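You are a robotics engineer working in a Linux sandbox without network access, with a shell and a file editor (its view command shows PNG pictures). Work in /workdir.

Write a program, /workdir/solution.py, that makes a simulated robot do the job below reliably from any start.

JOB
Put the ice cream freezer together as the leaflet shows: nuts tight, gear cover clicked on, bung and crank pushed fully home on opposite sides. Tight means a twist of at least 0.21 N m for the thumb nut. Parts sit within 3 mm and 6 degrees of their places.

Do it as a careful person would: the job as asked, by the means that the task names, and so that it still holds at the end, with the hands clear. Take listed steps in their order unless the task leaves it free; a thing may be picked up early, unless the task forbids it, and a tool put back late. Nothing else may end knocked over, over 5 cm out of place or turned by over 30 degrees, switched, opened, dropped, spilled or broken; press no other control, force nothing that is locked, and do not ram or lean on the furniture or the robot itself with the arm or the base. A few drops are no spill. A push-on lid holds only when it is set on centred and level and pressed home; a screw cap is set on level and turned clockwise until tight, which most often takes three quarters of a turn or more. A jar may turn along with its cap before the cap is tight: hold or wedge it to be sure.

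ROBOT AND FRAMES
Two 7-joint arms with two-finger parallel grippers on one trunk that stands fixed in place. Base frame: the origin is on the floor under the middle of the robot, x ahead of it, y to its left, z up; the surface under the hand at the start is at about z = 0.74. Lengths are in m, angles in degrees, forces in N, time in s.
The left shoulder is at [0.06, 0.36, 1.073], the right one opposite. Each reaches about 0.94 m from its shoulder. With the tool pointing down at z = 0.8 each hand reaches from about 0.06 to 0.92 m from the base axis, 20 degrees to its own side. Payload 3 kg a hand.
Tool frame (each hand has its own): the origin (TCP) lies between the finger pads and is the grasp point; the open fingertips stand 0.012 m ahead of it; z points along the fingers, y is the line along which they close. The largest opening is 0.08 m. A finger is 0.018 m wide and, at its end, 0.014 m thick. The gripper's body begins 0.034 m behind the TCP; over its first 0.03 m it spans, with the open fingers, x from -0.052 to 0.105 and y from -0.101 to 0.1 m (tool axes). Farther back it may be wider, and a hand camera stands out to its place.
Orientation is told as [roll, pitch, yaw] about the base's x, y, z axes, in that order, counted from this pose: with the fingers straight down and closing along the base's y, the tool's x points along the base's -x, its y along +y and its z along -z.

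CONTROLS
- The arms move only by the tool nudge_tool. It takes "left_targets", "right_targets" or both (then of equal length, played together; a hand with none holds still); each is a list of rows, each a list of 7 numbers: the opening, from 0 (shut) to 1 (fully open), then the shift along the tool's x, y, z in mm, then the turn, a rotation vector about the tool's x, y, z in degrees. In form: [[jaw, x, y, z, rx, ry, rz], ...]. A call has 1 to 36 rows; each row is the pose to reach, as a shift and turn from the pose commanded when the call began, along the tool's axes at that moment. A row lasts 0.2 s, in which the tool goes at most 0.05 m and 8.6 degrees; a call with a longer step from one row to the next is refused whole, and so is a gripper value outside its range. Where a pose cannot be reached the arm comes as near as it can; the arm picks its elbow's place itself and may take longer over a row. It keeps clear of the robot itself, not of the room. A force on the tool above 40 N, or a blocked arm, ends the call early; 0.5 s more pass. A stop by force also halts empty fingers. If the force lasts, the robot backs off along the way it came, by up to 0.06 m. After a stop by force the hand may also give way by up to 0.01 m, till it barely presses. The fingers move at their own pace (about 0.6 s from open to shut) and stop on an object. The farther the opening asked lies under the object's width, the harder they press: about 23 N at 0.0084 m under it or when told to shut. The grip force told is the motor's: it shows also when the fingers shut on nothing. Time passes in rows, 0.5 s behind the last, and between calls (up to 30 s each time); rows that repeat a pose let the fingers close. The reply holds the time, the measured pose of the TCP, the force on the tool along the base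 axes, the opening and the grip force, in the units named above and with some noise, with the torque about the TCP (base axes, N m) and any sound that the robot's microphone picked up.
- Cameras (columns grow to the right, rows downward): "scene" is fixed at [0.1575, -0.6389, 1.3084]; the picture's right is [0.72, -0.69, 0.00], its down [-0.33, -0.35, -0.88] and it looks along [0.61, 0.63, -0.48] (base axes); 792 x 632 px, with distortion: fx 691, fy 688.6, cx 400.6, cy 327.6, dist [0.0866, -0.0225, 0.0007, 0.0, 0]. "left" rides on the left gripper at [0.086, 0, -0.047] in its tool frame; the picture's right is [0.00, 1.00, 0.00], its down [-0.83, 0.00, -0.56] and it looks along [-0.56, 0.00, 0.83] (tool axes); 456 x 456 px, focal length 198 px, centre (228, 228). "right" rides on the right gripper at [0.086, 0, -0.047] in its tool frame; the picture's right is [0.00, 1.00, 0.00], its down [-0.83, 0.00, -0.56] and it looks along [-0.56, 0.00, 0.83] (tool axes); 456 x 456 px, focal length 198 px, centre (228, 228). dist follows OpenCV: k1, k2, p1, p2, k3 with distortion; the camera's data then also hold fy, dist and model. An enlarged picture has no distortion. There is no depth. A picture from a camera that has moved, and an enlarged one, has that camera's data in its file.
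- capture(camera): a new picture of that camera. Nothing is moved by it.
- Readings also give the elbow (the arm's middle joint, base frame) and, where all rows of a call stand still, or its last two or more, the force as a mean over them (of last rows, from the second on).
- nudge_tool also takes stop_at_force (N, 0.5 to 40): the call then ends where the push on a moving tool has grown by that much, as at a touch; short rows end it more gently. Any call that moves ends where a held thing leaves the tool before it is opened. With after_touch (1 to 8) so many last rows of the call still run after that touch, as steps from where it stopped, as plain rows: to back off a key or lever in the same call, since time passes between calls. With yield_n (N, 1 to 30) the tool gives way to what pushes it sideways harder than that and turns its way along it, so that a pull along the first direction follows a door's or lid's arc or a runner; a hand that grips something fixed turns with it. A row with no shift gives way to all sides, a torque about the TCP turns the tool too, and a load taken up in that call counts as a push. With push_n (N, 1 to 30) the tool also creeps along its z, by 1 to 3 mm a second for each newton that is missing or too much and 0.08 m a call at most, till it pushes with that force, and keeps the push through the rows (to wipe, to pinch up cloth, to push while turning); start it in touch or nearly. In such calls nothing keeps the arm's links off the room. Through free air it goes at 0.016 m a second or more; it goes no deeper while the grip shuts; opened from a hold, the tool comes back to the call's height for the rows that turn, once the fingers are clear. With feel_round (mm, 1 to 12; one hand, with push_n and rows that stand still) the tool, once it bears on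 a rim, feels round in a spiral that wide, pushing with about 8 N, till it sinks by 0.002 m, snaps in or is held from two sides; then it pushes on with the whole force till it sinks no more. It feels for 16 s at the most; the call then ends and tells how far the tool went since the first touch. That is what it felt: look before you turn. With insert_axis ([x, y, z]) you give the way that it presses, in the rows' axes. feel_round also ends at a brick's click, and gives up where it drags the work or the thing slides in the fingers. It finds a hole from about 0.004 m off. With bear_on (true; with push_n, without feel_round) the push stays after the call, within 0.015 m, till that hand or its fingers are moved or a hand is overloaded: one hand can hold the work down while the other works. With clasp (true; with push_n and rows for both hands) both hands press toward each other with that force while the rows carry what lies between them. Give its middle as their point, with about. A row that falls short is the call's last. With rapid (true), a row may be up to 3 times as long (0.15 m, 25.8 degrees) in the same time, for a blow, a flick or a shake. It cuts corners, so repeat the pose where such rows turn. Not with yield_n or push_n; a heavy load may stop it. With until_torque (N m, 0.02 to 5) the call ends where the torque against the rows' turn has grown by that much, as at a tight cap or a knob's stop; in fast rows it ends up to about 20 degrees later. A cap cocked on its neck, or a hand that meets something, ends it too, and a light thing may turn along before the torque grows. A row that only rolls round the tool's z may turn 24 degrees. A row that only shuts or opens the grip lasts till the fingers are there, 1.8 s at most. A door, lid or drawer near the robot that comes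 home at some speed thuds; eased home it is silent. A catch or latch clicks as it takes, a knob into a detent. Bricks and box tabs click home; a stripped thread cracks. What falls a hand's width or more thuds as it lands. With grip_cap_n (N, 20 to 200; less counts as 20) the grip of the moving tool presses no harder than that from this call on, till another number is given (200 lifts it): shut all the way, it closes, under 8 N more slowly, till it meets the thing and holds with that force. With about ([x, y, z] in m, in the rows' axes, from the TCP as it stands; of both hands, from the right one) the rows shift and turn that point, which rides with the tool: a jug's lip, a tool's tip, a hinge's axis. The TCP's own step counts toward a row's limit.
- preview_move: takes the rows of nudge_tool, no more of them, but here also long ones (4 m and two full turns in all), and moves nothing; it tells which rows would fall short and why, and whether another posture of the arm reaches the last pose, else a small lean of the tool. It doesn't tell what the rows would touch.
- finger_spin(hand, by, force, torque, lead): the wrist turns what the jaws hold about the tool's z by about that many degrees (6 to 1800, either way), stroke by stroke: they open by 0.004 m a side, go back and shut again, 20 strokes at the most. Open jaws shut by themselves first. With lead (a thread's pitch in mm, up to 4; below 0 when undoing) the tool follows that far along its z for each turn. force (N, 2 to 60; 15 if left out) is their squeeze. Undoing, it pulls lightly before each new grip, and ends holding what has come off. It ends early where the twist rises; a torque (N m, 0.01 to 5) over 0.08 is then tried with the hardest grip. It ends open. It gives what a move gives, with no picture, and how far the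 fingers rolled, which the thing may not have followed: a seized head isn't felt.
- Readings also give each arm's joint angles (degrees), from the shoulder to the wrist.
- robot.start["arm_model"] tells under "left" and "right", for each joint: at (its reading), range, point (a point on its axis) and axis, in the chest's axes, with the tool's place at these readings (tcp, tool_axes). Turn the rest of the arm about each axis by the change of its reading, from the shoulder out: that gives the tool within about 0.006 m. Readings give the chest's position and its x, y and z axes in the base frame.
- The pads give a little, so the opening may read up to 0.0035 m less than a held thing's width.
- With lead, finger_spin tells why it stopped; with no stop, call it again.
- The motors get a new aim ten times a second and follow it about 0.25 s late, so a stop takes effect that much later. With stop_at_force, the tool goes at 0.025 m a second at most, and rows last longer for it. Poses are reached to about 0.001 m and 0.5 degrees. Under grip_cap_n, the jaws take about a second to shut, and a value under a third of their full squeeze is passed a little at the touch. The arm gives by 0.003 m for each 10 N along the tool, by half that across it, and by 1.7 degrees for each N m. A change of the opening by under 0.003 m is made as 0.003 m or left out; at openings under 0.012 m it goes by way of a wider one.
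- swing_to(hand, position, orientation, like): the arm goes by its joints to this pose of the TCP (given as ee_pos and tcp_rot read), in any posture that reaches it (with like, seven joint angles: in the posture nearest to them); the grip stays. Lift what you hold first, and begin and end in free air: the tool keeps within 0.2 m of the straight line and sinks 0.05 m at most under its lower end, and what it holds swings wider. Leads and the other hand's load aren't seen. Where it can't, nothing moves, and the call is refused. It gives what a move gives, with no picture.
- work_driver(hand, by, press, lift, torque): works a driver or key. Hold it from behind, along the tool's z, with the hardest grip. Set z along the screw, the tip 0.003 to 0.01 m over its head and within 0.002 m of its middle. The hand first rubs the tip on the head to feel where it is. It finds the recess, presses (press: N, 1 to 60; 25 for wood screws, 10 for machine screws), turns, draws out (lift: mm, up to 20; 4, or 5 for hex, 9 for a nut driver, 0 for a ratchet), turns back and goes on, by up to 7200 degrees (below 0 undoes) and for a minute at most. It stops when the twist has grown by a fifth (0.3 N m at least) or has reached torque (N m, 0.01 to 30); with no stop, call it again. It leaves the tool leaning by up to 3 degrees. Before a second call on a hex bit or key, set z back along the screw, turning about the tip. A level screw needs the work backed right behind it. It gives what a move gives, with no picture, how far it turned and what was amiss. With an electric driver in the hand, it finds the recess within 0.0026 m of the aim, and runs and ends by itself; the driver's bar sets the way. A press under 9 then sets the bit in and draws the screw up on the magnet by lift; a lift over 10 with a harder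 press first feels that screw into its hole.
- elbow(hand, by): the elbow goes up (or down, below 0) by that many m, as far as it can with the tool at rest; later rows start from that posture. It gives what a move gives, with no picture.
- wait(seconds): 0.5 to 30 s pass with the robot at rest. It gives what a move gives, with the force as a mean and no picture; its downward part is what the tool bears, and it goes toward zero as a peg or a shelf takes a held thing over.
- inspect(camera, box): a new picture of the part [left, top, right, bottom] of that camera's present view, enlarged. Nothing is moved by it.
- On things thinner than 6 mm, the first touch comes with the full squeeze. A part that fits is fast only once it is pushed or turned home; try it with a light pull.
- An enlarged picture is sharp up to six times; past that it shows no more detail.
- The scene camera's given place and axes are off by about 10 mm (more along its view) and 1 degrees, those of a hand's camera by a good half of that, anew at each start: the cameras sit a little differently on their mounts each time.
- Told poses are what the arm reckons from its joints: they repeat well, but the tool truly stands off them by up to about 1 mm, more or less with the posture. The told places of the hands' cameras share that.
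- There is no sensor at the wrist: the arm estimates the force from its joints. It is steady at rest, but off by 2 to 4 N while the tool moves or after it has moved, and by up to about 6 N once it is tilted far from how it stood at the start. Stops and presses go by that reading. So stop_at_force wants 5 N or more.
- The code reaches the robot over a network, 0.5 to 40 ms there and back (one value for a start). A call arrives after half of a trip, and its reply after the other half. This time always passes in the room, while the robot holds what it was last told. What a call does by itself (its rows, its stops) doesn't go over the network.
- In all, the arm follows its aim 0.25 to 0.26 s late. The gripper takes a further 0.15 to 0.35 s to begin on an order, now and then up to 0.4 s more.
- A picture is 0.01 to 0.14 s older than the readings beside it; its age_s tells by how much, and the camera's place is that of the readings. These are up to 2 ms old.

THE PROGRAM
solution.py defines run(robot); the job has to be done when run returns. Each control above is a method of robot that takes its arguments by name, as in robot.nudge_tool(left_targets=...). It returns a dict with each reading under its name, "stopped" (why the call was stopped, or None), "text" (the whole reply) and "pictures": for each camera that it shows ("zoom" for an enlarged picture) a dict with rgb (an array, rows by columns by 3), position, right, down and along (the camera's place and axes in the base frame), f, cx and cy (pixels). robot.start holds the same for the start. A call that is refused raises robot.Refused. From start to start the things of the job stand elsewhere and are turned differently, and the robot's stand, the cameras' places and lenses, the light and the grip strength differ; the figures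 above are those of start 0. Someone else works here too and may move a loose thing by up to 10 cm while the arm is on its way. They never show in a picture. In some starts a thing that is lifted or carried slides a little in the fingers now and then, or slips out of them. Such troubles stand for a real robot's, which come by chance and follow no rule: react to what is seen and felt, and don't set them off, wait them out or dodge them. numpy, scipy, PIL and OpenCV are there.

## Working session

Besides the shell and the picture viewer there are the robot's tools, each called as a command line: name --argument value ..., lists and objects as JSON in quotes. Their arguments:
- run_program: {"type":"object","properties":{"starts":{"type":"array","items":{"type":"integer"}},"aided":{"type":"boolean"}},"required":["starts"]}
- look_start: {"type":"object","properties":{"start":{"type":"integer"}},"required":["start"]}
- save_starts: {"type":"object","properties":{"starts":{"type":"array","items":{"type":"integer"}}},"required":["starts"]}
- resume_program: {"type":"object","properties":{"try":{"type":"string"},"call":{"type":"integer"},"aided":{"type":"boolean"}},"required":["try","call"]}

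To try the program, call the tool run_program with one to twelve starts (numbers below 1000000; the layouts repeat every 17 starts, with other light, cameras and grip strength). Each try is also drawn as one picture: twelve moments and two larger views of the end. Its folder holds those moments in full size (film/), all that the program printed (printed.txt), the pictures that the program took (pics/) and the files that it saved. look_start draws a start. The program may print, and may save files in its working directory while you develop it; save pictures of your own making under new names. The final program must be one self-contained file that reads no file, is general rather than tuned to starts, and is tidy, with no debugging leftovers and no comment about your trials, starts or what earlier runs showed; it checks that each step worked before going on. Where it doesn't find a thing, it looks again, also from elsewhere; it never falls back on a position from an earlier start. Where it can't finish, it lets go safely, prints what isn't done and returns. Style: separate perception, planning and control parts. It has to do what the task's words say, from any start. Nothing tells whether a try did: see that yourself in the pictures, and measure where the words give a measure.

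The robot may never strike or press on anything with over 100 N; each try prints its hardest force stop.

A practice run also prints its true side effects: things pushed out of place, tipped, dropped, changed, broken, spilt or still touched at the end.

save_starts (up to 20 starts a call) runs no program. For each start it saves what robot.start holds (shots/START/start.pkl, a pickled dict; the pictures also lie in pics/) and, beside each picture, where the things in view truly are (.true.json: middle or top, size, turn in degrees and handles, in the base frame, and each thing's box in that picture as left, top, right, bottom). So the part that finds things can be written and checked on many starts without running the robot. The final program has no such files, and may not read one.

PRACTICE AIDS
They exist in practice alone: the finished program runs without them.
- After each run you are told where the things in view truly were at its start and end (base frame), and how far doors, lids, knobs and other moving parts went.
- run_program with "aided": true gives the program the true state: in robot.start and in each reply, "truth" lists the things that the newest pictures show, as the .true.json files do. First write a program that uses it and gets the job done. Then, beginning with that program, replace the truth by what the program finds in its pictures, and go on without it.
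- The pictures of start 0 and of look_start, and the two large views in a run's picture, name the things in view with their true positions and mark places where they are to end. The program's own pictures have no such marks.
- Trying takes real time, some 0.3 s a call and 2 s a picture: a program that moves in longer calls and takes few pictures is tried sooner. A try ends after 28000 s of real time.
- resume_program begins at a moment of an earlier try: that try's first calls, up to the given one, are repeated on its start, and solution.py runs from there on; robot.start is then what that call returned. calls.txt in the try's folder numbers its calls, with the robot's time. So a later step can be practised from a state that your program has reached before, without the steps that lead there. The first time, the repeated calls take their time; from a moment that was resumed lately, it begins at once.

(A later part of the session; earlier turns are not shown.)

View /tmp/a.png

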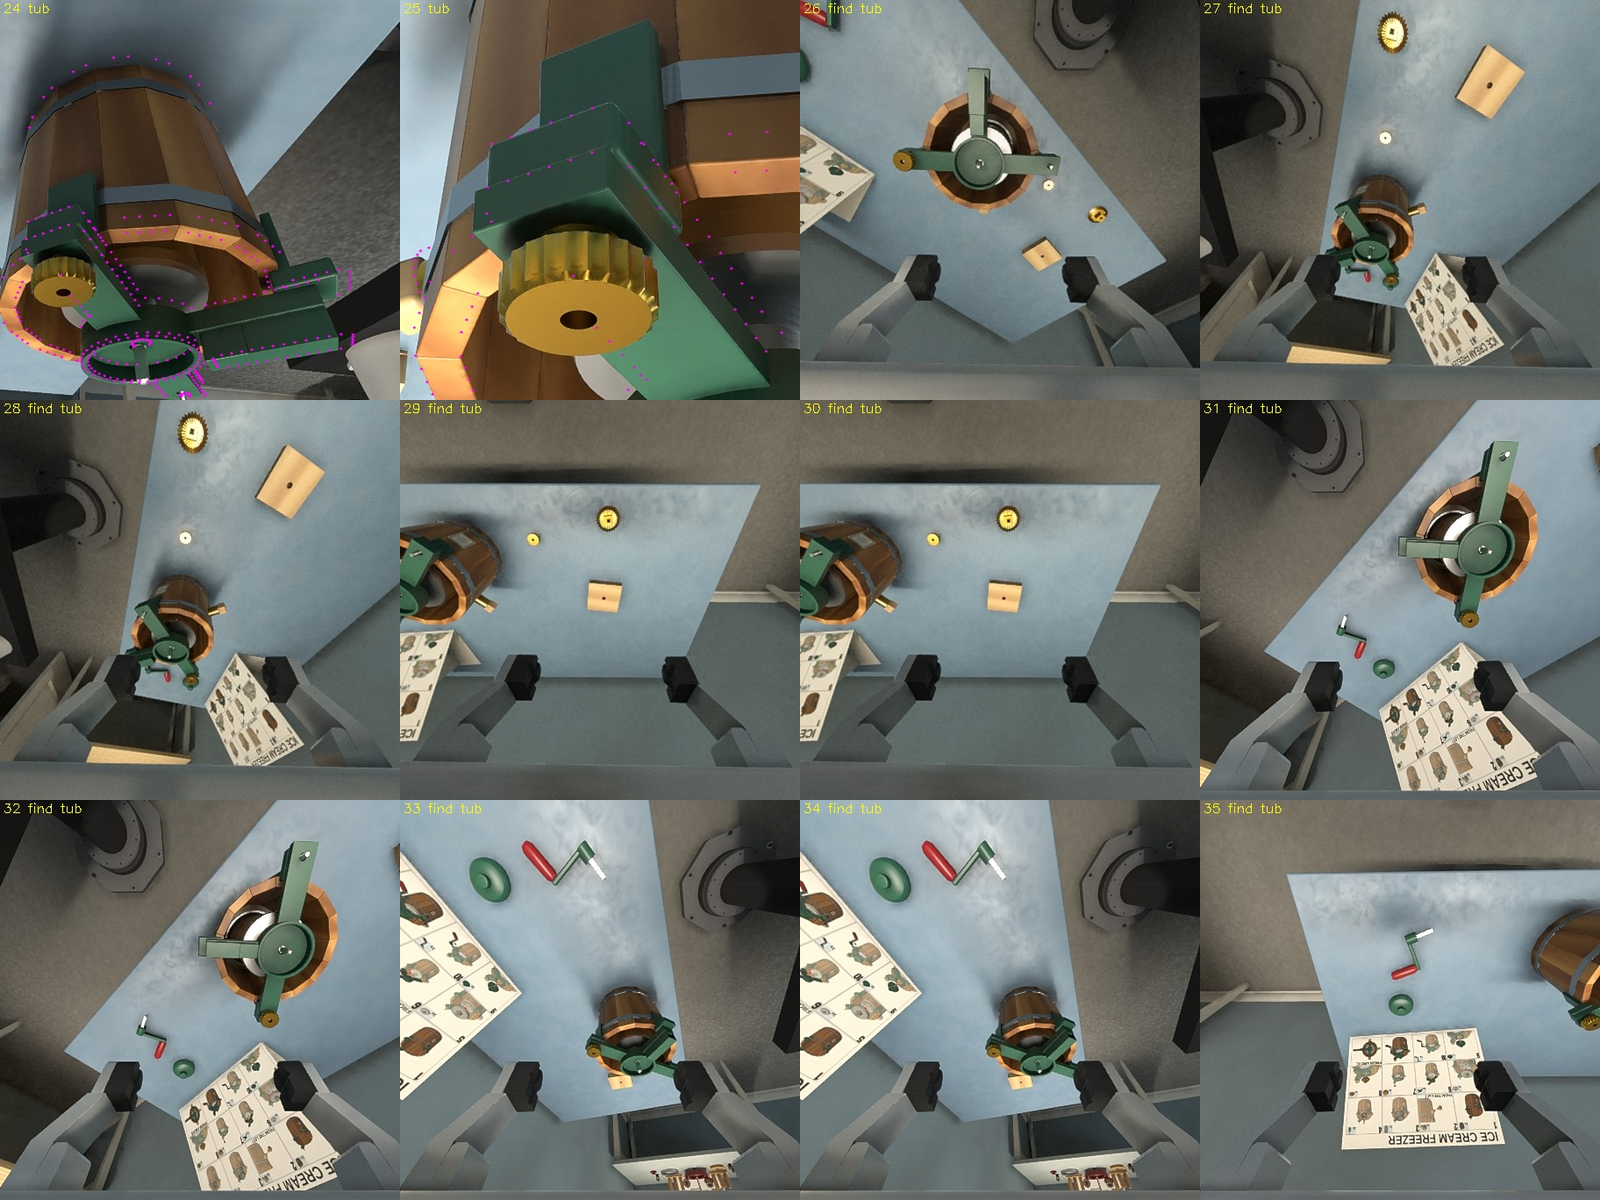

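```bash
cd /workdir/dev; ls; wc -l p[0-9]_*.py; cat x.py; cat p7_assembly.py
```

```text
M0.pkl
base0.py
build.py
d1.py
d2.py
d3.py
d4.py
e1.py
e2.py
e3.py
e4.py
ed.py
g1.py
g2.py
g3.py
g4.py
g5.py
harness.py
lg.sh
load.py
m1.pkl
m1.py
m2.py
m3.py
m4.py
m5.py
m6.py
m7.py
m8.py
meas.py
mock.py
mock2.py
mont.py
off.py
old
p1_geometry.py
p2_parts.py
p3_perception.py
p4_planning.py
p5_control.py
p6_job.py
p7_assembly.py
replay.py
shapes_par.py
sv.py
sv2.py
t1.py
t10.py
t2.py
t3.py
t4.py
t5.py
t6.py
t7.py
t8.py
t9.py
tn.py
vm.py
vw.py
x.py
   240 p1_geometry.py
   219 p2_parts.py
   682 p3_perception.py
   473 p4_planning.py
   123 p5_control.py
   302 p6_job.py
   488 p7_assembly.py
  2527 total
def tighten(j,nut):
    h = j.reach([tool_pose(nut.position + 0.04 * Z, yaw) for yaw in range(0, 360, 15)], NUT_OPENING)
    h.roll(30 - h.wound, NUT_OPENING); seen = j.see_nut(h, nut); h.roll(-180, NUT_OPENING)
    middle = (seen + j.see_nut(h, nut)) / 2
    h.move(pose(middle + 0.0125 * Z, upright(h.pose)[:3, :3]), step=0.004, stop_at_force=10)
    def tz(): return h.read('wrist_torque')[2]
    def rest(): j.rig.act('wait',seconds=.5); return tz()
    def y(): return heading(h.pose@DOWN)
    tot=0
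    for k in range(8):
        h.roll(-NUT_STROKE / 2 - h.wound, NUT_OPENING); h.roll(15, NUT_OPENING); h.set_jaws(0.0); a=tz()
        n=min(285,2105-tot); s=h.roll(n, 0.0, lead=NUT_PITCH, until_torque=TIGHT); tot+=n; print('stroke',tot,bool(s),a,tz(),h.gap)
    y0=y()
    for i in range(30):
        h.roll(4,0.,step=2); a=tz(); b=rest(); print(round(tot+(y0-y())%360),a,b,h.gap)
        if b>.33 and i>8: break
    h.set_jaws(NUT_OPENING); print('open',tz(),rest())
    for k in range(6):
        h.roll(-20-(y0-y())%360*0-(25 if k%2 else 0),NUT_OPENING); h.roll(15,NUT_OPENING); a=tz(); h.set_jaws(0.); b=tz(); g=h.gap; y1=y()
        s=h.roll(24,0.,step=2,until_torque=.3); c=tz(); d=rest(); g2=h.gap; t=wrap(y1-y()); h.set_jaws(NUT_OPENING)
        print('test',round(wrap(y0-y1)),'open',a,'shut',b,g,'stop',bool(s),'after %.1f'%t,c,d,g2,'open',tz(),rest())
    nut.put(moved(nut.pose, -j.short(nut) * Z), j.tub); j.let_go(h, 0.04)
Assembly.tighten=tighten
def experiment(j):
    for _ in range(2): j.persist(j.fit,j.scene[j.to_do[0]],tries=2); j.to_do.pop(0)


# ----------------------------------------------------------------------------
# The job, step by step as the leaflet shows it
# ----------------------------------------------------------------------------

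BUNG_STATION = flat(0.695, 0.072, TABLE, -62)
BUILD_STATION = flat(0.672, 0.052, TABLE, -135)
FRAME_SEAT = 178.0
NUT_PITCH, NUT_OPENING, NUT_STROKE = 1.0 * MM, 0.036, 300.0
TIGHT, PUSH, PRESS = 0.28, 15.0, 32.0


@dataclass
class Brace:
    """Poses on the tub in which the open fingers of one hand take up a sideways push."""

    side: str
    tools: list
    opening: float


@dataclass
class Place:
    """Where a part goes, in the tub's frame, and how it gets there.

    It is lined up with its guide at the given distances from its seat, has surely gone in once it
    is nearer than engaged, and is let go no nearer than release.
    """

    position: tuple
    guide: str
    distances: tuple
    engaged: float
    release: float = -3 * MM
    way: np.ndarray = field(default_factory=lambda: -Z)
    station: np.ndarray = field(default_factory=lambda: BUILD_STATION)
    brace: Brace = None

    @property
    def pose(self):
        return pose(np.array(self.position) * MM)

    @property
    def sides(self):
        return [side for side in SIDES if not self.brace or side != self.brace.side]


AT_WALL = Brace("right", [tool_pose((0.096, 0, 0.155), 0, tilt) for tilt in (10, 0, -8)], 0.06)
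AT_HUB = Brace("left", [tool_pose((-0.046, 0, 0.195), 0, tilt) for tilt in (-12, -20)], 0.03)
PLACES = {
    "bung": Place((-SPOUT_END, 0, SPOUT_HEIGHT - 10), "tub", (0.035, 0.023), 0.012,
                  way=X, station=BUNG_STATION, brace=AT_WALL),
    "can": Place((0, 0, 14), "tub", (0.17,), 0.005),
    "dasher": Place((0, 0, 18), "can", (0.16,), 0.004),
    "lid": Place((0, 0, 146), "dasher", (0.076,), 0.008, 0.004),
    "frame": Place((0, 0, FRAME_SEAT), "tub", (0.045, 0.026), 0.004),
    "first nut": Place((0, STUD_SPAN, FRAME_SEAT + FRAME_PLATE), "first stud", (0.034, 0.02), 0.008),
    "second nut": Place((0, -STUD_SPAN, FRAME_SEAT + FRAME_PLATE), "second stud", (0.034, 0.02), 0.008),
    "gear": Place((0, 0, FRAME_SEAT + FRAME_PLATE), "dasher", (0.064,), 0.005, 0.001),
    "cover": Place((0, 0, FRAME_SEAT + 17), "frame", (0.03,), 0.006),
    "crank": Place((SOCKET_END, 0, FRAME_SEAT + SOCKET_HEIGHT), "frame", (0.056, 0.044), 0.021, 0.016,
                   way=-X, brace=AT_HUB),
}
ORDER = list(PLACES)


def turns_of(thing):
    """The turns about its axis that leave the part as it was."""
    return [turn(Z, angle) for angle in np.arange(0, 360, thing.period or 15)]


class Fitting:
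    """Plans how a part gets from the table to its seat."""

    def __init__(self, thing, seat, surroundings):
        place = PLACES[thing.name]
        back = -seat[:3, :3] @ place.way
        self.thing, self.grasps = thing, [grasp for grasp in usual_grasps(thing) if not grasp.makeshift]
        self.planner = GraspPlanner(self.grasps, surroundings, place.sides)
        self.goals = [moved(seat, back * max(place.release + 2 * MM, 0)) @ spin for spin in turns_of(thing)]
        self.approach = back * place.distances[0]

    def choose(self, start):
        return self.planner.choose(start, self.goals, self.approach)

    def from_table(self):
        """The way from where the part lies. The dasher cannot be stood up on the table, so it changes hands on its way."""
        thing = self.thing
        if not (thing.kind == "dasher" and thing.tumbled):
            return self.choose(thing.pose)
        return plan_handover(thing.pose, grasps_for(thing), self.grasps, self.planner.surroundings,
                             lambda planner: planner.choose(None, self.goals, self.approach))


class Assembly(Worker):
    """Puts the freezer together."""

    def __init__(self, robot):
        super().__init__(robot)
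        self.to_do = list(ORDER)

    def build(self):
        self.persist(self.survey, tries=3)
        first, second = self.scene["first nut"], self.scene["second nut"]
        if first.known and second.known and first.position[1] > second.position[1]:
            first.local, second.local = second.local, first.local
        while self.to_do:
            self.rig.clicks = 0
            self.persist(self.fit, self.scene[self.to_do[0]])
            self.to_do.pop(0)

    def fit(self, thing):
        place = PLACES[thing.name]
        self.find_lost()
        if thing.kind == "gear" and not self.engaged(thing):
            self.square_dasher()
        choice = None if self.engaged(thing) else self.plan(thing)
        if place.brace:
            self.brace(place)
        if choice:
            self.insert(thing, choice)
        self.secure(thing)
        if place.brace:
            self.stop_bracing(place)
        self.verify(thing)

    # Where the parts belong

    def seat_of(self, thing):
        """The part's pose once it is fitted, as its guide stands."""
        place = PLACES[thing.name]
        guide, seat = self.scene[place.guide], self.tub.pose @ place.pose
        if guide.kind == "stud":
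            return moved(seat, (guide.position - seat[:3, 3]) * (1, 1, 0))
        if guide is self.tub:
            return seat
        spin = heading(guide.local) if guide.period else 0
        return self.tub.pose @ flat(*guide.local[:2, 3], 0, spin) @ place.pose

    def way_in(self, thing):
        return self.tub.pose[:3, :3] @ PLACES[thing.name].way

    def short(self, thing):
        """How far the part is from its seat, along its way in."""
        return float((self.seat_of(thing)[:3, 3] - thing.position) @ self.way_in(thing))

    def aside(self, thing):
        """How far the part is from its way in."""
        return float(np.linalg.norm(np.cross(self.seat_of(thing)[:3, 3] - thing.position, self.way_in(thing))))

    def engaged(self, thing):
        return thing.carrier is self.tub and self.short(thing) < PLACES[thing.name].engaged and self.aside(thing) < 3.5 * MM

    # Getting ready

    def find_lost(self):
        for thing in self.scene.things.values():
            if not thing.known and not self.fell_into_place(thing):
                self.search(thing)

    def fell_into_place(self, thing):
        if thing.name != self.to_do[0] or thing not in self.last_seen:
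            return False
        seat = self.seat_of(thing)
        if np.linalg.norm(np.cross((self.last_seen[thing] - seat)[:3, 3], self.way_in(thing))) > 0.04:
            return False
        thing.put(seat, self.tub)
        if not self.review(thing):
            thing.put(None)
        return thing.known

    def solids(self, but, station):
        """The parts, but these, as they would stand with the tub at that station."""
        there = station @ inverse(self.tub.pose)
        return [(other.shape, there @ other.pose if self.tub in (other, other.carrier) else other.pose)
                for other in self.scene.known(but)]

    def foresee(self, thing):
        """The part's fitting as it will be in its turn, with the tub at its station."""
        place, before = PLACES[thing.name], [self.scene[name] for name in ORDER[:ORDER.index(thing.name)]]
        fitted = [(other.shape, place.station @ PLACES[other.name].pose) for other in before]
        return Fitting(thing, place.station @ place.pose, Surroundings(fitted + self.solids([thing, *before], place.station)))

    def tub_track(self, radius, stations):
        """Points on the table that lie within this radius of the tub's way to these stations."""
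        stations = [self.tub.pose] + stations
        way = [self.tub.pose] + [where for a, b in zip(stations, stations[1:]) for where in sweep(a, b, 0.02, 180)]
        circle = np.array([turn(Z, angle)[:3, 0] for angle in range(0, 360, 6)])
        return np.vstack([where[:3, 3] + share * radius * circle for where in way for share in (0.3, 0.65, 1)])

    def loose(self):
        """The parts that still lie on the table."""
        return [self.scene[name] for name in self.to_do if self.scene[name].known and self.scene[name].carrier is None]

    def in_tubs_way(self, station):
        track = cKDTree(self.tub_track(0.09, [station])[:, :2])
        return [thing for thing in self.loose() if track.query(thing.outline[:, :2])[0].min() < 0.008]

    def best_place(self, thing, planner, start, other_choice=None):
        """The way to a free place from which the part can be fitted in its turn, and where it hinders none before it."""
        fitting = self.foresee(thing)
        if not planner.grasps or not fitting.choose(None):
            return None
        taken = [apply(other.pose, other.shape.skin(6 * MM)[0]) for other in self.scene.known([thing])]
        taken.append(self.tub_track(0.12, [PLACES[name].station for name in self.to_do[:2]]))
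        sooner = [self.foresee(other).choose(other.pose) for other in self.loose()[:self.loose().index(thing)]]
        options = []
        for place in free_places(thing, np.vstack(taken))[::3]:
            goals = [thing.lying(*place, thing.yaw + angle) for angle in range(0, 360, 30)]
            for group in ([goal] for goal in goals) if thing.period else [goals]:
                if other_choice and other_choice.blocked_by(thing.shape, group[0]):
                    continue
                if (later := fitting.choose(group[0])) and (now := planner.choose(start, group)):
                    hindered = sum(choice.blocked_by(thing.shape, now.goal) for choice in sooner if choice)
                    options.append((later.cost + now.cost + 3 * hindered + 8 * np.linalg.norm(place - thing.spot[:2]), now))
            if len(options) > (24 if thing.period else 8):
                break
        return min(options, key=lambda option: option[0])[1] if options else None

    def way_aside(self, thing, around, other_choice=None):
        """The way to a better place and into the part's usual rest, through both hands if need be; None if there is none."""
        if thing.kind == "dasher":
            return None
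        grasps = grasps_for(thing)
        planner = GraspPlanner([grasp for grasp in grasps if lowest(thing.lying(0, 0, 0) @ grasp.tool, grasp.opening) > 0], around)
        choice = planner.access(thing.pose) and self.best_place(thing, planner, thing.pose, other_choice)
        if choice or not thing.tumbled:
            return choice
        return plan_handover(thing.pose, grasps, usual_grasps(thing), around,
                             lambda taker: self.best_place(thing, taker, None, other_choice))

    def set_aside(self, thing, other_choice=None):
        """Moves a part to a better place; tells whether that was possible."""
        if choice := self.way_aside(thing, self.surroundings([thing]), other_choice):
            self.set_down(self.pick_up(thing, choice), choice.goal)
        return bool(choice)

    def make_room(self, thing, choose):
        """Moves the neighbours without which a choice can be made; tells whether any was moved."""
        neighbours = sorted(set(self.loose()) - {thing}, key=lambda other: np.linalg.norm(other.spot - thing.spot))
        for group in [[other] for other in neighbours] + [neighbours]:
            if choice := choose(self.surroundings([thing, *group])):
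                if any(self.set_aside(other, choice) for other in group if choice.blocked_by(other.shape, other.pose)):
                    return True
        return False

    def shove_tub(self, thing):
        """Slides the tub away from a part that lies too near it; tells whether that was possible."""
        away = (self.tub.position - thing.spot) * (1, 1, 0)
        for distance, angle in itertools.product((0.05, 0.09, 0.13), (0, 35, -35, 70, -70)):
            goal = moved(self.tub.pose, distance * apply(turn(Z, angle), unit(away)))
            if 0.63 < goal[0, 3] < 0.8 and set(self.in_tubs_way(goal)) <= {thing}:
                planner = GraspPlanner(grasps_for(thing), Surroundings(self.solids([thing], goal)))
                if planner.access(thing.pose):
                    self.slide_tub(goal)
                    return True
        return False

    def bring_tub(self, station):
        """Clears the tub's way and its station, and slides it there."""
        for name in self.to_do[:2]:
            for thing in self.in_tubs_way(PLACES[name].station):
                self.set_aside(thing)
        for thing in self.loose():
            if not self.foresee(thing).choose(thing.pose):
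                self.set_aside(thing)
        self.slide_tub(station)

    def plan(self, thing):
        """The hand and the grasp for fitting the part, after moving what has to be moved."""
        def fitting(around):
            return Fitting(thing, self.seat_of(thing), around)

        def access(around):
            return GraspPlanner(grasps_for(thing), around).access(thing.pose)

        def any_way(around):
            return fitting(around).from_table() or self.way_aside(thing, around)

        station = PLACES[thing.name].station
        for _ in range(5):
            distance, angle = apart(self.tub.pose, station)
            if distance > 0.03 or angle > 15:
                self.bring_tub(station)
            around = self.surroundings([thing])
            if choice := fitting(around).from_table():
                return choice
            if not fitting(around).choose(None):
                helped = self.make_room(thing, lambda others: fitting(others).choose(None))
            elif not access(around):
                helped = self.make_room(thing, access) or (self.shove_tub(thing) and self.set_aside(thing))
            else:
                helped = self.set_aside(thing) or self.make_room(thing, any_way)
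            if not helped:
                self.bring_tub(station)
        self.lose(thing)
        raise Trouble(f"no grasp serves for the {thing.name}")

    # Putting in

    def see_tub(self, views, reach=24 * MM):
        if not self.scene.track_tub(views, reach):
            raise self.lose(self.tub)

    def brace(self, place):
        """Sets open fingers against the far side, so that the tub cannot slide away under a push."""
        brace, tub = place.brace, self.tub
        tools = [tub.pose @ moved(tool @ turn(Z, flip), 6 * MM * place.way) for tool in brace.tools for flip in (180, 0)]
        around = self.surroundings()
        hold = inverse(tub.pose) @ min(tools, key=lambda tool: tool_cost(brace.side, [tool], brace.opening, around))
        hand = self.reach([moved(tub.pose @ hold, 0.05 * Z)], brace.opening, [brace.side])
        self.see_tub(self.look(hand, tub.outline))
        if hand.move(tub.pose @ hold, stop_at_force=10):
            raise Trouble("the bracing hand met something")
        hand.move(tub.pose @ moved(hold, -9 * MM * place.way), step=0.002, stop_at_force=6)
        self.see_tub(self.look(hand, tub.outline), 8 * MM)
        self.bracing = hand

    def stop_bracing(self, place):
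        hand, self.bracing = self.bracing, None
        hand.shift_by(8 * MM * self.tub.pose[:3, :3] @ place.way)
        hand.shift_by(0.07 * Z)

    def sight(self, hand, thing):
        """Measures the tub, the part's guide and the part in the hand in the same pictures."""
        guide, way = self.scene[PLACES[thing.name].guide], self.way_in(thing)
        ahead = thing.outline + way * min(self.short(thing), 0.04)
        views = self.look(hand, self.tub.outline, np.vstack([thing.outline, ahead]))
        self.check_load(hand, views)
        self.see_tub(views, 0 if self.bracing else 8 * MM)
        if guide is not self.tub:
            self.scene.track_fitted(guide, views)

    def aim(self, thing, spin, distance):
        """The tool pose that holds the part this far short of its seat."""
        return moved(self.seat_of(thing) @ spin, -distance * self.way_in(thing)) @ inverse(thing.local)

    def line_up(self, hand, thing, spin):
        """Comes nearer in stages, at each measuring anew till the part has stayed put in the fingers."""
        for distance in PLACES[thing.name].distances:
            hand.move(self.aim(thing, spin, distance), step=0.006, stop_at_force=10)
            for _ in range(3):
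                before = thing.local
                self.sight(hand, thing)
                slid, swung = apart(before, thing.local)
                if hand.move(self.aim(thing, spin, distance), step=0.006, angle=2, stop_at_force=10):
                    raise Trouble(f"the {thing.name} met something on its way")
                if slid < 3 * MM and swung < 3:
                    break
            else:
                raise Trouble(f"the {thing.name} keeps sliding in the fingers")

    def push_in(self, hand, thing, spin):
        """Pushes the part toward its seat, stirring it where it catches; tells whether it went in."""
        place = PLACES[thing.name]
        if self.short(thing) > 0.05:
            hand.move(self.aim(thing, spin, 0.028), step=0.008, stop_at_force=10)
        for radius in (0, 1.3 * MM, 2.4 * MM):
            if radius:
                hand.stir(self.way_in(thing), radius)
            hand.move(self.aim(thing, spin, place.release), step=1.5 * MM, stop_at_force=PUSH)
            if self.short(thing) < place.engaged:
                return True
        return False

    def back_out(self, hand, thing):
        hand.shift_by(min(self.short(thing) - PLACES[thing.name].distances[0], 0) * self.way_in(thing), step=0.006)

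    def insert(self, thing, choice):
        spin = pose(axes=(inverse(self.seat_of(thing)) @ choice.goal)[:3, :3])
        hand = self.pick_up(thing, choice)
        self.travel(hand, self.aim(thing, spin, PLACES[thing.name].distances[0]))
        for _ in range(3):
            self.line_up(hand, thing, spin)
            if self.push_in(hand, thing, spin):
                away = -self.way_in(thing) if thing.kind == "bung" else None
                self.let_go(hand, choice.grasp.width + 0.014, self.tub, away, 0.04)
                return
            self.back_out(hand, thing)
        raise Trouble(f"the {thing.name} does not go in")

    # Making fast

    def secure(self, thing):
        if thing.kind == "nut":
            self.tighten(thing)
        elif thing.kind == "lid":
            self.press_home(thing, (0, 0, 28), [0], 0.016)
        elif thing.kind == "cover":
            self.press_home(thing, (0, 0, 41.5), [0, -15], 0.0)
            if not self.rig.clicks:
                raise Trouble("the cover did not click")
        elif thing.kind == "bung":
            self.press_home(thing, (-18, 0, 10), [38], 0.0)
        elif thing.kind == "crank":
            self.press_home(thing, (26, 0, 0), [8], 0.0)

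    def press_home(self, thing, point, pitches, gap):
        """Pushes the part along its way in with the fingertips, at this point of it (mm)."""
        place, way, point = PLACES[thing.name], self.way_in(thing), apply(thing.pose, np.array(point) * MM)
        yaws = [heading(pose(axes=np.c_[-way, Y, Z]))] if place.brace else range(0, 360, 15)
        tools = [tool_pose(point - 0.024 * way, yaw, pitch) @ turn(Z, flip) for yaw in yaws for pitch in pitches for flip in (0, 180)]
        hand = self.reach(tools, gap + 0.014, place.sides)
        hand.set_jaws(gap)
        pressed = hand.press(point, way, PRESS)
        hand.set_jaws(0.04)
        thing.put(moved(thing.pose, self.short(thing) * way), self.tub)
        if not pressed:
            raise Trouble(f"the {thing.name} could not be pressed home")

    def see_nut(self, hand, nut):
        if not self.scene.track_fitted(nut, self.look(hand, nut.outline), -Z):
            raise self.lose(nut)
        return nut.position

    def tighten(self, nut):
        """Turns the nut down its stud, stroke by stroke, till the fingers feel it hold."""
        hand = self.reach([tool_pose(nut.position + 0.04 * Z, yaw) for yaw in range(0, 360, 15)], NUT_OPENING)
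        hand.roll(30 - hand.wound, NUT_OPENING)
        seen = self.see_nut(hand, nut)
        hand.roll(-180, NUT_OPENING)
        middle = (seen + self.see_nut(hand, nut)) / 2
        if hand.move(pose(middle + 0.0125 * Z, upright(hand.pose)[:3, :3]), step=0.004, stop_at_force=10):
            raise Trouble(f"the hand met the {nut.name}")
        for _ in range(12):
            hand.roll(-NUT_STROKE / 2 - hand.wound, NUT_OPENING)
            hand.roll(15, NUT_OPENING)
            hand.set_jaws(0.0)
            if (gap := hand.gap) < 0.02:
                raise self.lose(nut)
            stopped = hand.roll(NUT_STROKE - 15, 0.0, lead=NUT_PITCH, until_torque=TIGHT)
            if (stopped or abs(hand.gap - gap) > 0.4 * MM) and self.holds_fast(hand):
                nut.put(moved(nut.pose, -self.short(nut) * Z), self.tub)
                self.let_go(hand, 0.04)
                return
        raise Trouble(f"the {nut.name} does not get tight")

    @staticmethod
    def holds_fast(hand):
        """Turns on slowly; tells whether the nut stands still, so that its corners force the jaws apart."""
        if hand.wound > NUT_STROKE / 2 - 65:
            hand.roll(-90, NUT_OPENING)
        gaps = []
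        for _ in range(10):
            hand.roll(7, 0.0, step=3.5)
            gaps.append(hand.gap)
            if gaps[-1] > min(gaps) + 0.9 * MM:
                return True
        return False

    def square_dasher(self):
        """Shuts the jaws on the dasher's square, which turns it back in line with the tub."""
        dasher = self.scene["dasher"]
        dasher.put(self.tub.pose @ flat(*dasher.local[:3, 3], 90 * round(heading(dasher.local) / 90)), self.tub)
        hand = self.reach([tool_pose(apply(dasher.pose, 0.21 * Z), heading(dasher.pose) + angle) for angle in range(0, 360, 90)], 0.022)
        if hand.shift_by(-0.022 * Z, step=0.004, stop_at_force=10) or not hand.take_hold(7 * MM):
            raise Trouble("the dasher could not be turned in line")
        self.let_go(hand, 0.022)

    # Checking

    def review(self, thing):
        """Looks at a part on the tub with an empty hand; tells whether it shows there."""
        top = np.r_[thing.position[:2], thing.outline[:, 2].max()]
        hand = self.vantage(top, (0.17, 0.23))
        views = self.look(hand, self.tub.outline, thing.outline[thing.outline[:, 2] > top[2] - 0.05])
        self.see_tub(views)
        return self.scene.track_fitted(thing, views, self.way_in(thing))

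    def verify(self, thing):
        if not self.review(thing):
            raise self.lose(thing)
        if self.short(thing) > 2.5 * MM or not self.engaged(thing):
            raise Trouble(f"the {thing.name} is not home")
        thing.landmark = thing.kind == "frame"


def run(robot):
    job = Assembly(robot)
    try:
        job.build()
    except Trouble as trouble:
        print(f"Stopped: {trouble}. Not done: {', '.join(job.to_do)}.")
    else:
        print("The freezer is put together.")
    finally:
        job.withdraw()
```

```bash
cd /workdir/dev; cat p6_job.py
```

```text
# ----------------------------------------------------------------------------
# Skills: looking, travelling, picking up and setting down
# ----------------------------------------------------------------------------

LOOKOUTS = {
    "left": [tool_pose((0.60, 0.42, 1.12)), tool_pose((0.66, 0.30, 1.12), -70), tool_pose((0.66, 0.12, 1.12), 45, 10)],
    "right": [tool_pose((0.62, -0.32, 1.12)), tool_pose((0.66, -0.17, 1.12), 70), tool_pose((0.62, -0.02, 1.12), -45, 10)],
}
TABLE_MIDDLE = np.array([(0.62, -0.1, 0.8), (0.62, 0.26, 0.8), (0.9, -0.1, 0.9), (0.9, 0.26, 0.9)])


class Worker:
    """The robot's skills with the parts on the table."""

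    def __init__(self, robot):
        self.rig, self.scene = Rig(robot), Scene()
        self.hands, self.bracing = self.rig.hands, None
        self.last_seen, self.picked_from, self.shunned = {}, {}, []

    @property
    def tub(self):
        return self.scene["tub"]

    def other(self, hand):
        return self.hands[other_side(hand.side)]

    def load_of(self, hand):
        return next((thing for thing in self.scene.known() if thing.carrier is hand), None)

    def surroundings(self, but=(), hand=None):
        """The parts, but these and what they carry; with a hand, the other hand too. A lost tub counts where it last stood."""
        solids = [(thing.shape, thing.pose) for thing in self.scene.known(but) if thing.carrier not in but]
        if not self.tub.known and self.tub in self.last_seen:
            solids += [(piece.shape, self.last_seen[self.tub] @ local) for piece, local in self.scene.pieces(self.tub).items()]
        if hand:
            solids.append((hand_shape(round(self.other(hand).gap, 3)), self.other(hand).pose))
        return Surroundings(solids, self.shunned)

    # Travelling

    def travel(self, hand, goal):
        load = self.load_of(hand)
        around = self.surroundings([load] if load else [], hand)
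        poses = Router(hand.side, hand.pose, goal, max(hand.gap, hand.opening), load, around).plan()
        if poses is None:
            self.shunned.append(goal)
            raise Trouble(f"no clear way for the {hand.side} hand")
        brisk, gentle = split_at_descent(hand.pose, poses)
        if hand.follow(brisk) or hand.follow(gentle, stop_at_force=15):
            raise Trouble(f"the {hand.side} hand was stopped on its way")

    def park(self, hand):
        if hand is not self.bracing and apart(hand.pose, PARKED[hand.side])[0] > 0.02:
            self.travel(hand, PARKED[hand.side])

    def reach(self, tools, opening, sides=SIDES):
        """Brings a free hand to the handiest of these tool poses; gives that hand."""
        around, options = self.surroundings(), []
        for hand, tool in itertools.product((self.hands[side] for side in sides), tools):
            distance, angle = apart(hand.pose, tool)
            options.append((tool_cost(hand.side, [tool], opening, around) + 3 * distance + angle / 100, hand, tool))
        cost, hand, tool = min(options, key=lambda option: option[0])
        if not np.isfinite(cost):
            raise Trouble("no hand has room there")
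        self.park(self.other(hand))
        hand.opening = opening
        self.travel(hand, tool)
        return hand

    # Looking

    def look(self, hand, *subjects):
        """One picture for each subject: the whole view for None, else enlarged round these points."""
        stance, views = self.rig.stance(hand.side), []
        camera = hand.pose @ CAMERA @ twist(self.scene.mounts[hand.side])
        for points in subjects:
            box = None if points is None else box_round(apply(inverse(camera), points))
            if points is None or box is not None:
                views.append(self.scene.view(self.rig.picture(hand.side, box), stance))
        return views

    def survey(self):
        """Finds the parts and calibrates both cameras on them."""
        self.scene = scene = Scene()
        wide, close = [], []
        for side, hand in self.hands.items():
            self.park(self.other(hand))
            for lookout in LOOKOUTS[side]:
                self.travel(hand, lookout)
                views = self.look(hand, None, TABLE_MIDDLE)
                wide.append(views[0])
                close += views[1:]
        if not scene.find_tub(wide):
            raise Trouble("the tub was not found")
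        for thing in scene.things.values():
            if not thing.known:
                self.find(thing, wide)
        if not scene.calibrate([thing for thing in scene.known() if thing.carrier is None], wide + close):
            raise Trouble("the cameras could not be calibrated")

    def find(self, thing, views):
        if thing.name != "dasher":
            return self.scene.find(thing, views)
        block = self.scene["block"]
        if not (block.known and self.scene.confirm(block, views)):
            self.scene.find(block, views)
        return self.scene.find_dasher(views)

    def lose(self, thing):
        """Forgets where a part is; gives the trouble that this means."""
        self.last_seen[thing] = thing.pose
        thing.put(None)
        return Trouble(f"the {thing.name} is not where it should be")

    def vantage(self, point, distances, unlike=()):
        """Brings a free hand to where its camera sees the point, otherwise than from these tool poses; gives that hand."""
        back = inverse(self.tub.pose)
        tools = [aimed_at(point, *way) for way in itertools.product(distances, range(0, 360, 15), (0, -20))]
        tools = [tool for tool in tools if all(apart(tool, other)[1] > 70 for other in unlike)
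                 and not self.tub.shape.hides(apply(back, [point]), (back @ tool @ CAMERA)[:3, 3]).any()]
        return self.reach(tools, 0.06)

    def examine(self, thing, place):
        """Looks closely at a place from two sides; tells whether the part lies there."""
        radius, views = thing.shape.ball()[1], []
        middle = np.r_[place, TABLE + radius / 2]
        for _ in range(2):
            earlier = [view.stance.tools[view.side] for view in views]
            hand = self.vantage(middle, (0.15 + 1.6 * radius, 0.22 + 1.6 * radius), earlier)
            views += self.look(hand, middle + 1.3 * radius * np.vstack([np.eye(3), -np.eye(3)]))
        return self.scene.identify(thing, views, place)

    def search(self, thing):
        """Looks for a part from one lookout after the other, and closely wherever its colour shows."""
        near, views, examined = self.last_seen.get(thing, pose(TABLE_MIDDLE.mean(0)))[:2, 3], [], []
        for side in SIDES if near[1] > 0 else SIDES[::-1]:
            hand = self.hands[side]
            for lookout in sorted(LOOKOUTS[side], key=lambda tool: np.linalg.norm(tool[:2, 3] - near)):
                self.park(self.other(hand))
                self.travel(hand, lookout)
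                views += self.look(hand, None)
                if len(views) < 2:
                    continue
                if thing.kind in ("tub", "dasher") and self.find(thing, views):
                    return
                for place in self.scene.suspects(thing, views, near) if thing is not self.tub else []:
                    if all(np.linalg.norm(place - other) > 0.03 for other in examined):
                        examined.append(place)
                        if self.examine(thing, place):
                            return
        raise Trouble(f"the {thing.name} was not found")

    # Picking up and setting down

    def grip(self, hand, thing, grasp):
        self.park(self.other(hand))
        hand.opening, out = grasp.opening, way_out(thing.pose @ grasp.tool)
        self.travel(hand, moved(thing.pose @ grasp.tool, HOVER * out))
        views = self.look(hand, thing.outline)
        if not (self.scene.track_fitted if thing.carrier is self.tub else self.scene.confirm)(thing, views):
            raise self.lose(thing)
        hand.move(moved(thing.pose @ grasp.tool, 0.035 * out))
        if thing.carrier is not self.tub:
            self.picked_from[thing] = thing.pose, thing.carrier
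        if not self.close_in(hand, thing, grasp, out):
            raise self.lose(thing)

    def close_in(self, hand, thing, grasp, out):
        """Goes the last bit to the part and shuts the jaws; tells whether they hold it, and backs off if not."""
        goal, opening = thing.pose @ grasp.tool, hand.opening
        stopped = hand.move(moved(goal, 0.008 * out), stop_at_force=10) or hand.move(goal, stop_at_force=10)
        if stopped or not hand.take_hold(grasp.width):
            self.let_go(hand, opening, way=out)
            return False
        seen = inverse(hand.pose) @ thing.pose
        thing.put(hand.pose @ shift(y=-apply(seen, grasp.tool[:3, 3])[1]) @ seen, hand)
        return True

    def let_go(self, hand, opening, carrier=None, way=None, distance=0.06):
        if load := self.load_of(hand):
            load.put(load.pose, carrier)
        way = way_out(hand.pose) if way is None else way
        hand.set_jaws(opening)
        hand.shift_by(way * 0.015, step=0.008)
        hand.shift_by(way * (distance - 0.015))

    def check_load(self, hand, views=None):
        thing = self.load_of(hand)
        if not self.scene.track_load(thing, views or self.look(hand, thing.outline)):
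            raise Trouble(f"the {thing.name} does not sit well in the hand")

    def pick_up(self, thing, choice):
        hand = self.hands[choice.side]
        if choice.giver:
            self.take_over(self.pick_up(thing, choice.giver), thing, choice)
        else:
            self.grip(hand, thing, choice.grasp)
            hand.shift_by(0.01 * Z, step=0.005)
            hand.shift_by(0.02 * Z, step=0.01)
        self.check_load(hand)
        return hand

    def take_over(self, giver, thing, choice):
        """Passes the part from this hand to the other one."""
        taker, grasp = self.other(giver), choice.grasp
        self.travel(giver, choice.giver.goal @ inverse(thing.local))
        taker.opening = min(grasp.width + PASSING_PLAY, FULL_GAP)
        self.travel(taker, thing.pose @ grasp.tool @ shift(z=-HOVER))
        self.check_load(giver, self.look(taker, thing.outline))
        taker.move(thing.pose @ grasp.tool @ shift(z=-0.035))
        if not self.close_in(taker, thing, grasp, -taker.pose[:3, 2]):
            raise Trouble(f"the {thing.name} could not be passed on")
        self.picked_from[thing] = choice.goal, None
        self.let_go(giver, giver.gap + PASSING_PLAY, way=-giver.pose[:3, 2], distance=0.09)
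        self.park(giver)

    def set_down(self, hand, where, carrier=None):
        thing = self.load_of(hand)
        self.travel(hand, moved(where @ inverse(thing.local), 0.025 * Z))
        hand.move(moved(where @ inverse(thing.local), -0.5 * MM * Z), stop_at_force=8)
        self.let_go(hand, hand.gap + 0.02)
        thing.put(where, carrier)
        if not self.scene.confirm(thing, self.look(hand, thing.outline)):
            raise self.lose(thing)

    def slide_tub(self, goal):
        """Slides and turns the tub, held by its rim or by a lug."""
        tub = self.tub

        def cost(side, grasp):
            tools = [where @ grasp.tool for where in [tub.pose] + sweep(tub.pose, goal, 0.04, 20)]
            if np.ptp([Posture.of(side, tool).roll for tool in tools]) > 200:
                return np.inf
            return (grasp.cost + 60 * drag_twist(tub.pose, goal, grasp.tool)
                    + tool_cost(side, tools[:1], grasp.opening, own) + tool_cost(side, tools, grasp.opening, around))

        for _ in range(4):
            distance, angle = apart(tub.pose, goal)
            if distance < 0.015 and angle < 7:
                return
            around = self.surroundings([tub])
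            own = Surroundings([(lugs_shape() if piece is tub else piece.shape, piece.pose) for piece in self.scene.pieces(tub)])
            options = [(cost(side, grasp), side, grasp) for side in SIDES for grasp in usual_grasps(tub)]
            least, side, grasp = min(options, key=lambda option: option[0])
            if not np.isfinite(least):
                break
            hand = self.hands[side]
            self.grip(hand, tub, grasp)
            hold = inverse(tub.local)
            hand.follow([moved(where @ hold, 2 * MM * Z) for where in sweep(tub.pose, goal, 0.008, 3)] + [goal @ hold])
            self.let_go(hand, grasp.opening, distance=0.1)
            tub.put(tub.lying(*tub.position[:2], tub.yaw))
            if not self.scene.confirm(tub, self.look(hand, None), 0.028, 12):
                raise self.lose(tub)
        raise Trouble("the tub could not be brought within reach")

    # Getting out of trouble

    def recover(self):
        """Frees both hands and takes them up: a load goes back to where it was picked up."""
        self.rig.act("wait", seconds=1)
        self.bracing = None
        for hand in self.hands.values():
            load = self.load_of(hand)
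            if load and (hand.slipped or load is self.tub):
                self.lose(load)
            if not self.load_of(hand):
                hand.set_jaws(max(hand.opening, hand.gap + 0.012))
                if hand.pose[2, 3] < ABOVE_ALL - 0.01:
                    self.travel(hand, lifted(hand.side, hand.pose, ABOVE_ALL))
        for hand in self.hands.values():
            if load := self.load_of(hand):
                if not self.tub.known:
                    self.search(self.tub)
                self.park(self.other(hand))
                self.set_down(hand, *self.picked_from[load])

    def persist(self, task, *arguments, tries=8):
        """Does the task; after a trouble it frees the hands and starts the task again."""
        self.shunned = []
        for remaining in reversed(range(tries)):
            try:
                if remaining < tries - 1:
                    self.recover()
                return task(*arguments)
            except Trouble:
                self.shunned += [hand.pose for hand in self.hands.values()]
                if not remaining:
                    raise

    def withdraw(self):
        """Lets go of everything, without dropping it, and takes the hands away."""
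        with contextlib.suppress(Trouble):
            self.persist(self.recover, tries=2)
        for hand in self.hands.values():
            with contextlib.suppress(Trouble):
                if self.load_of(hand):
                    hand.move(moved(hand.pose, (TABLE - hand.pose[2, 3]) * Z), stop_at_force=8)
                    self.let_go(hand, hand.gap + 0.02)
                self.park(hand)
```

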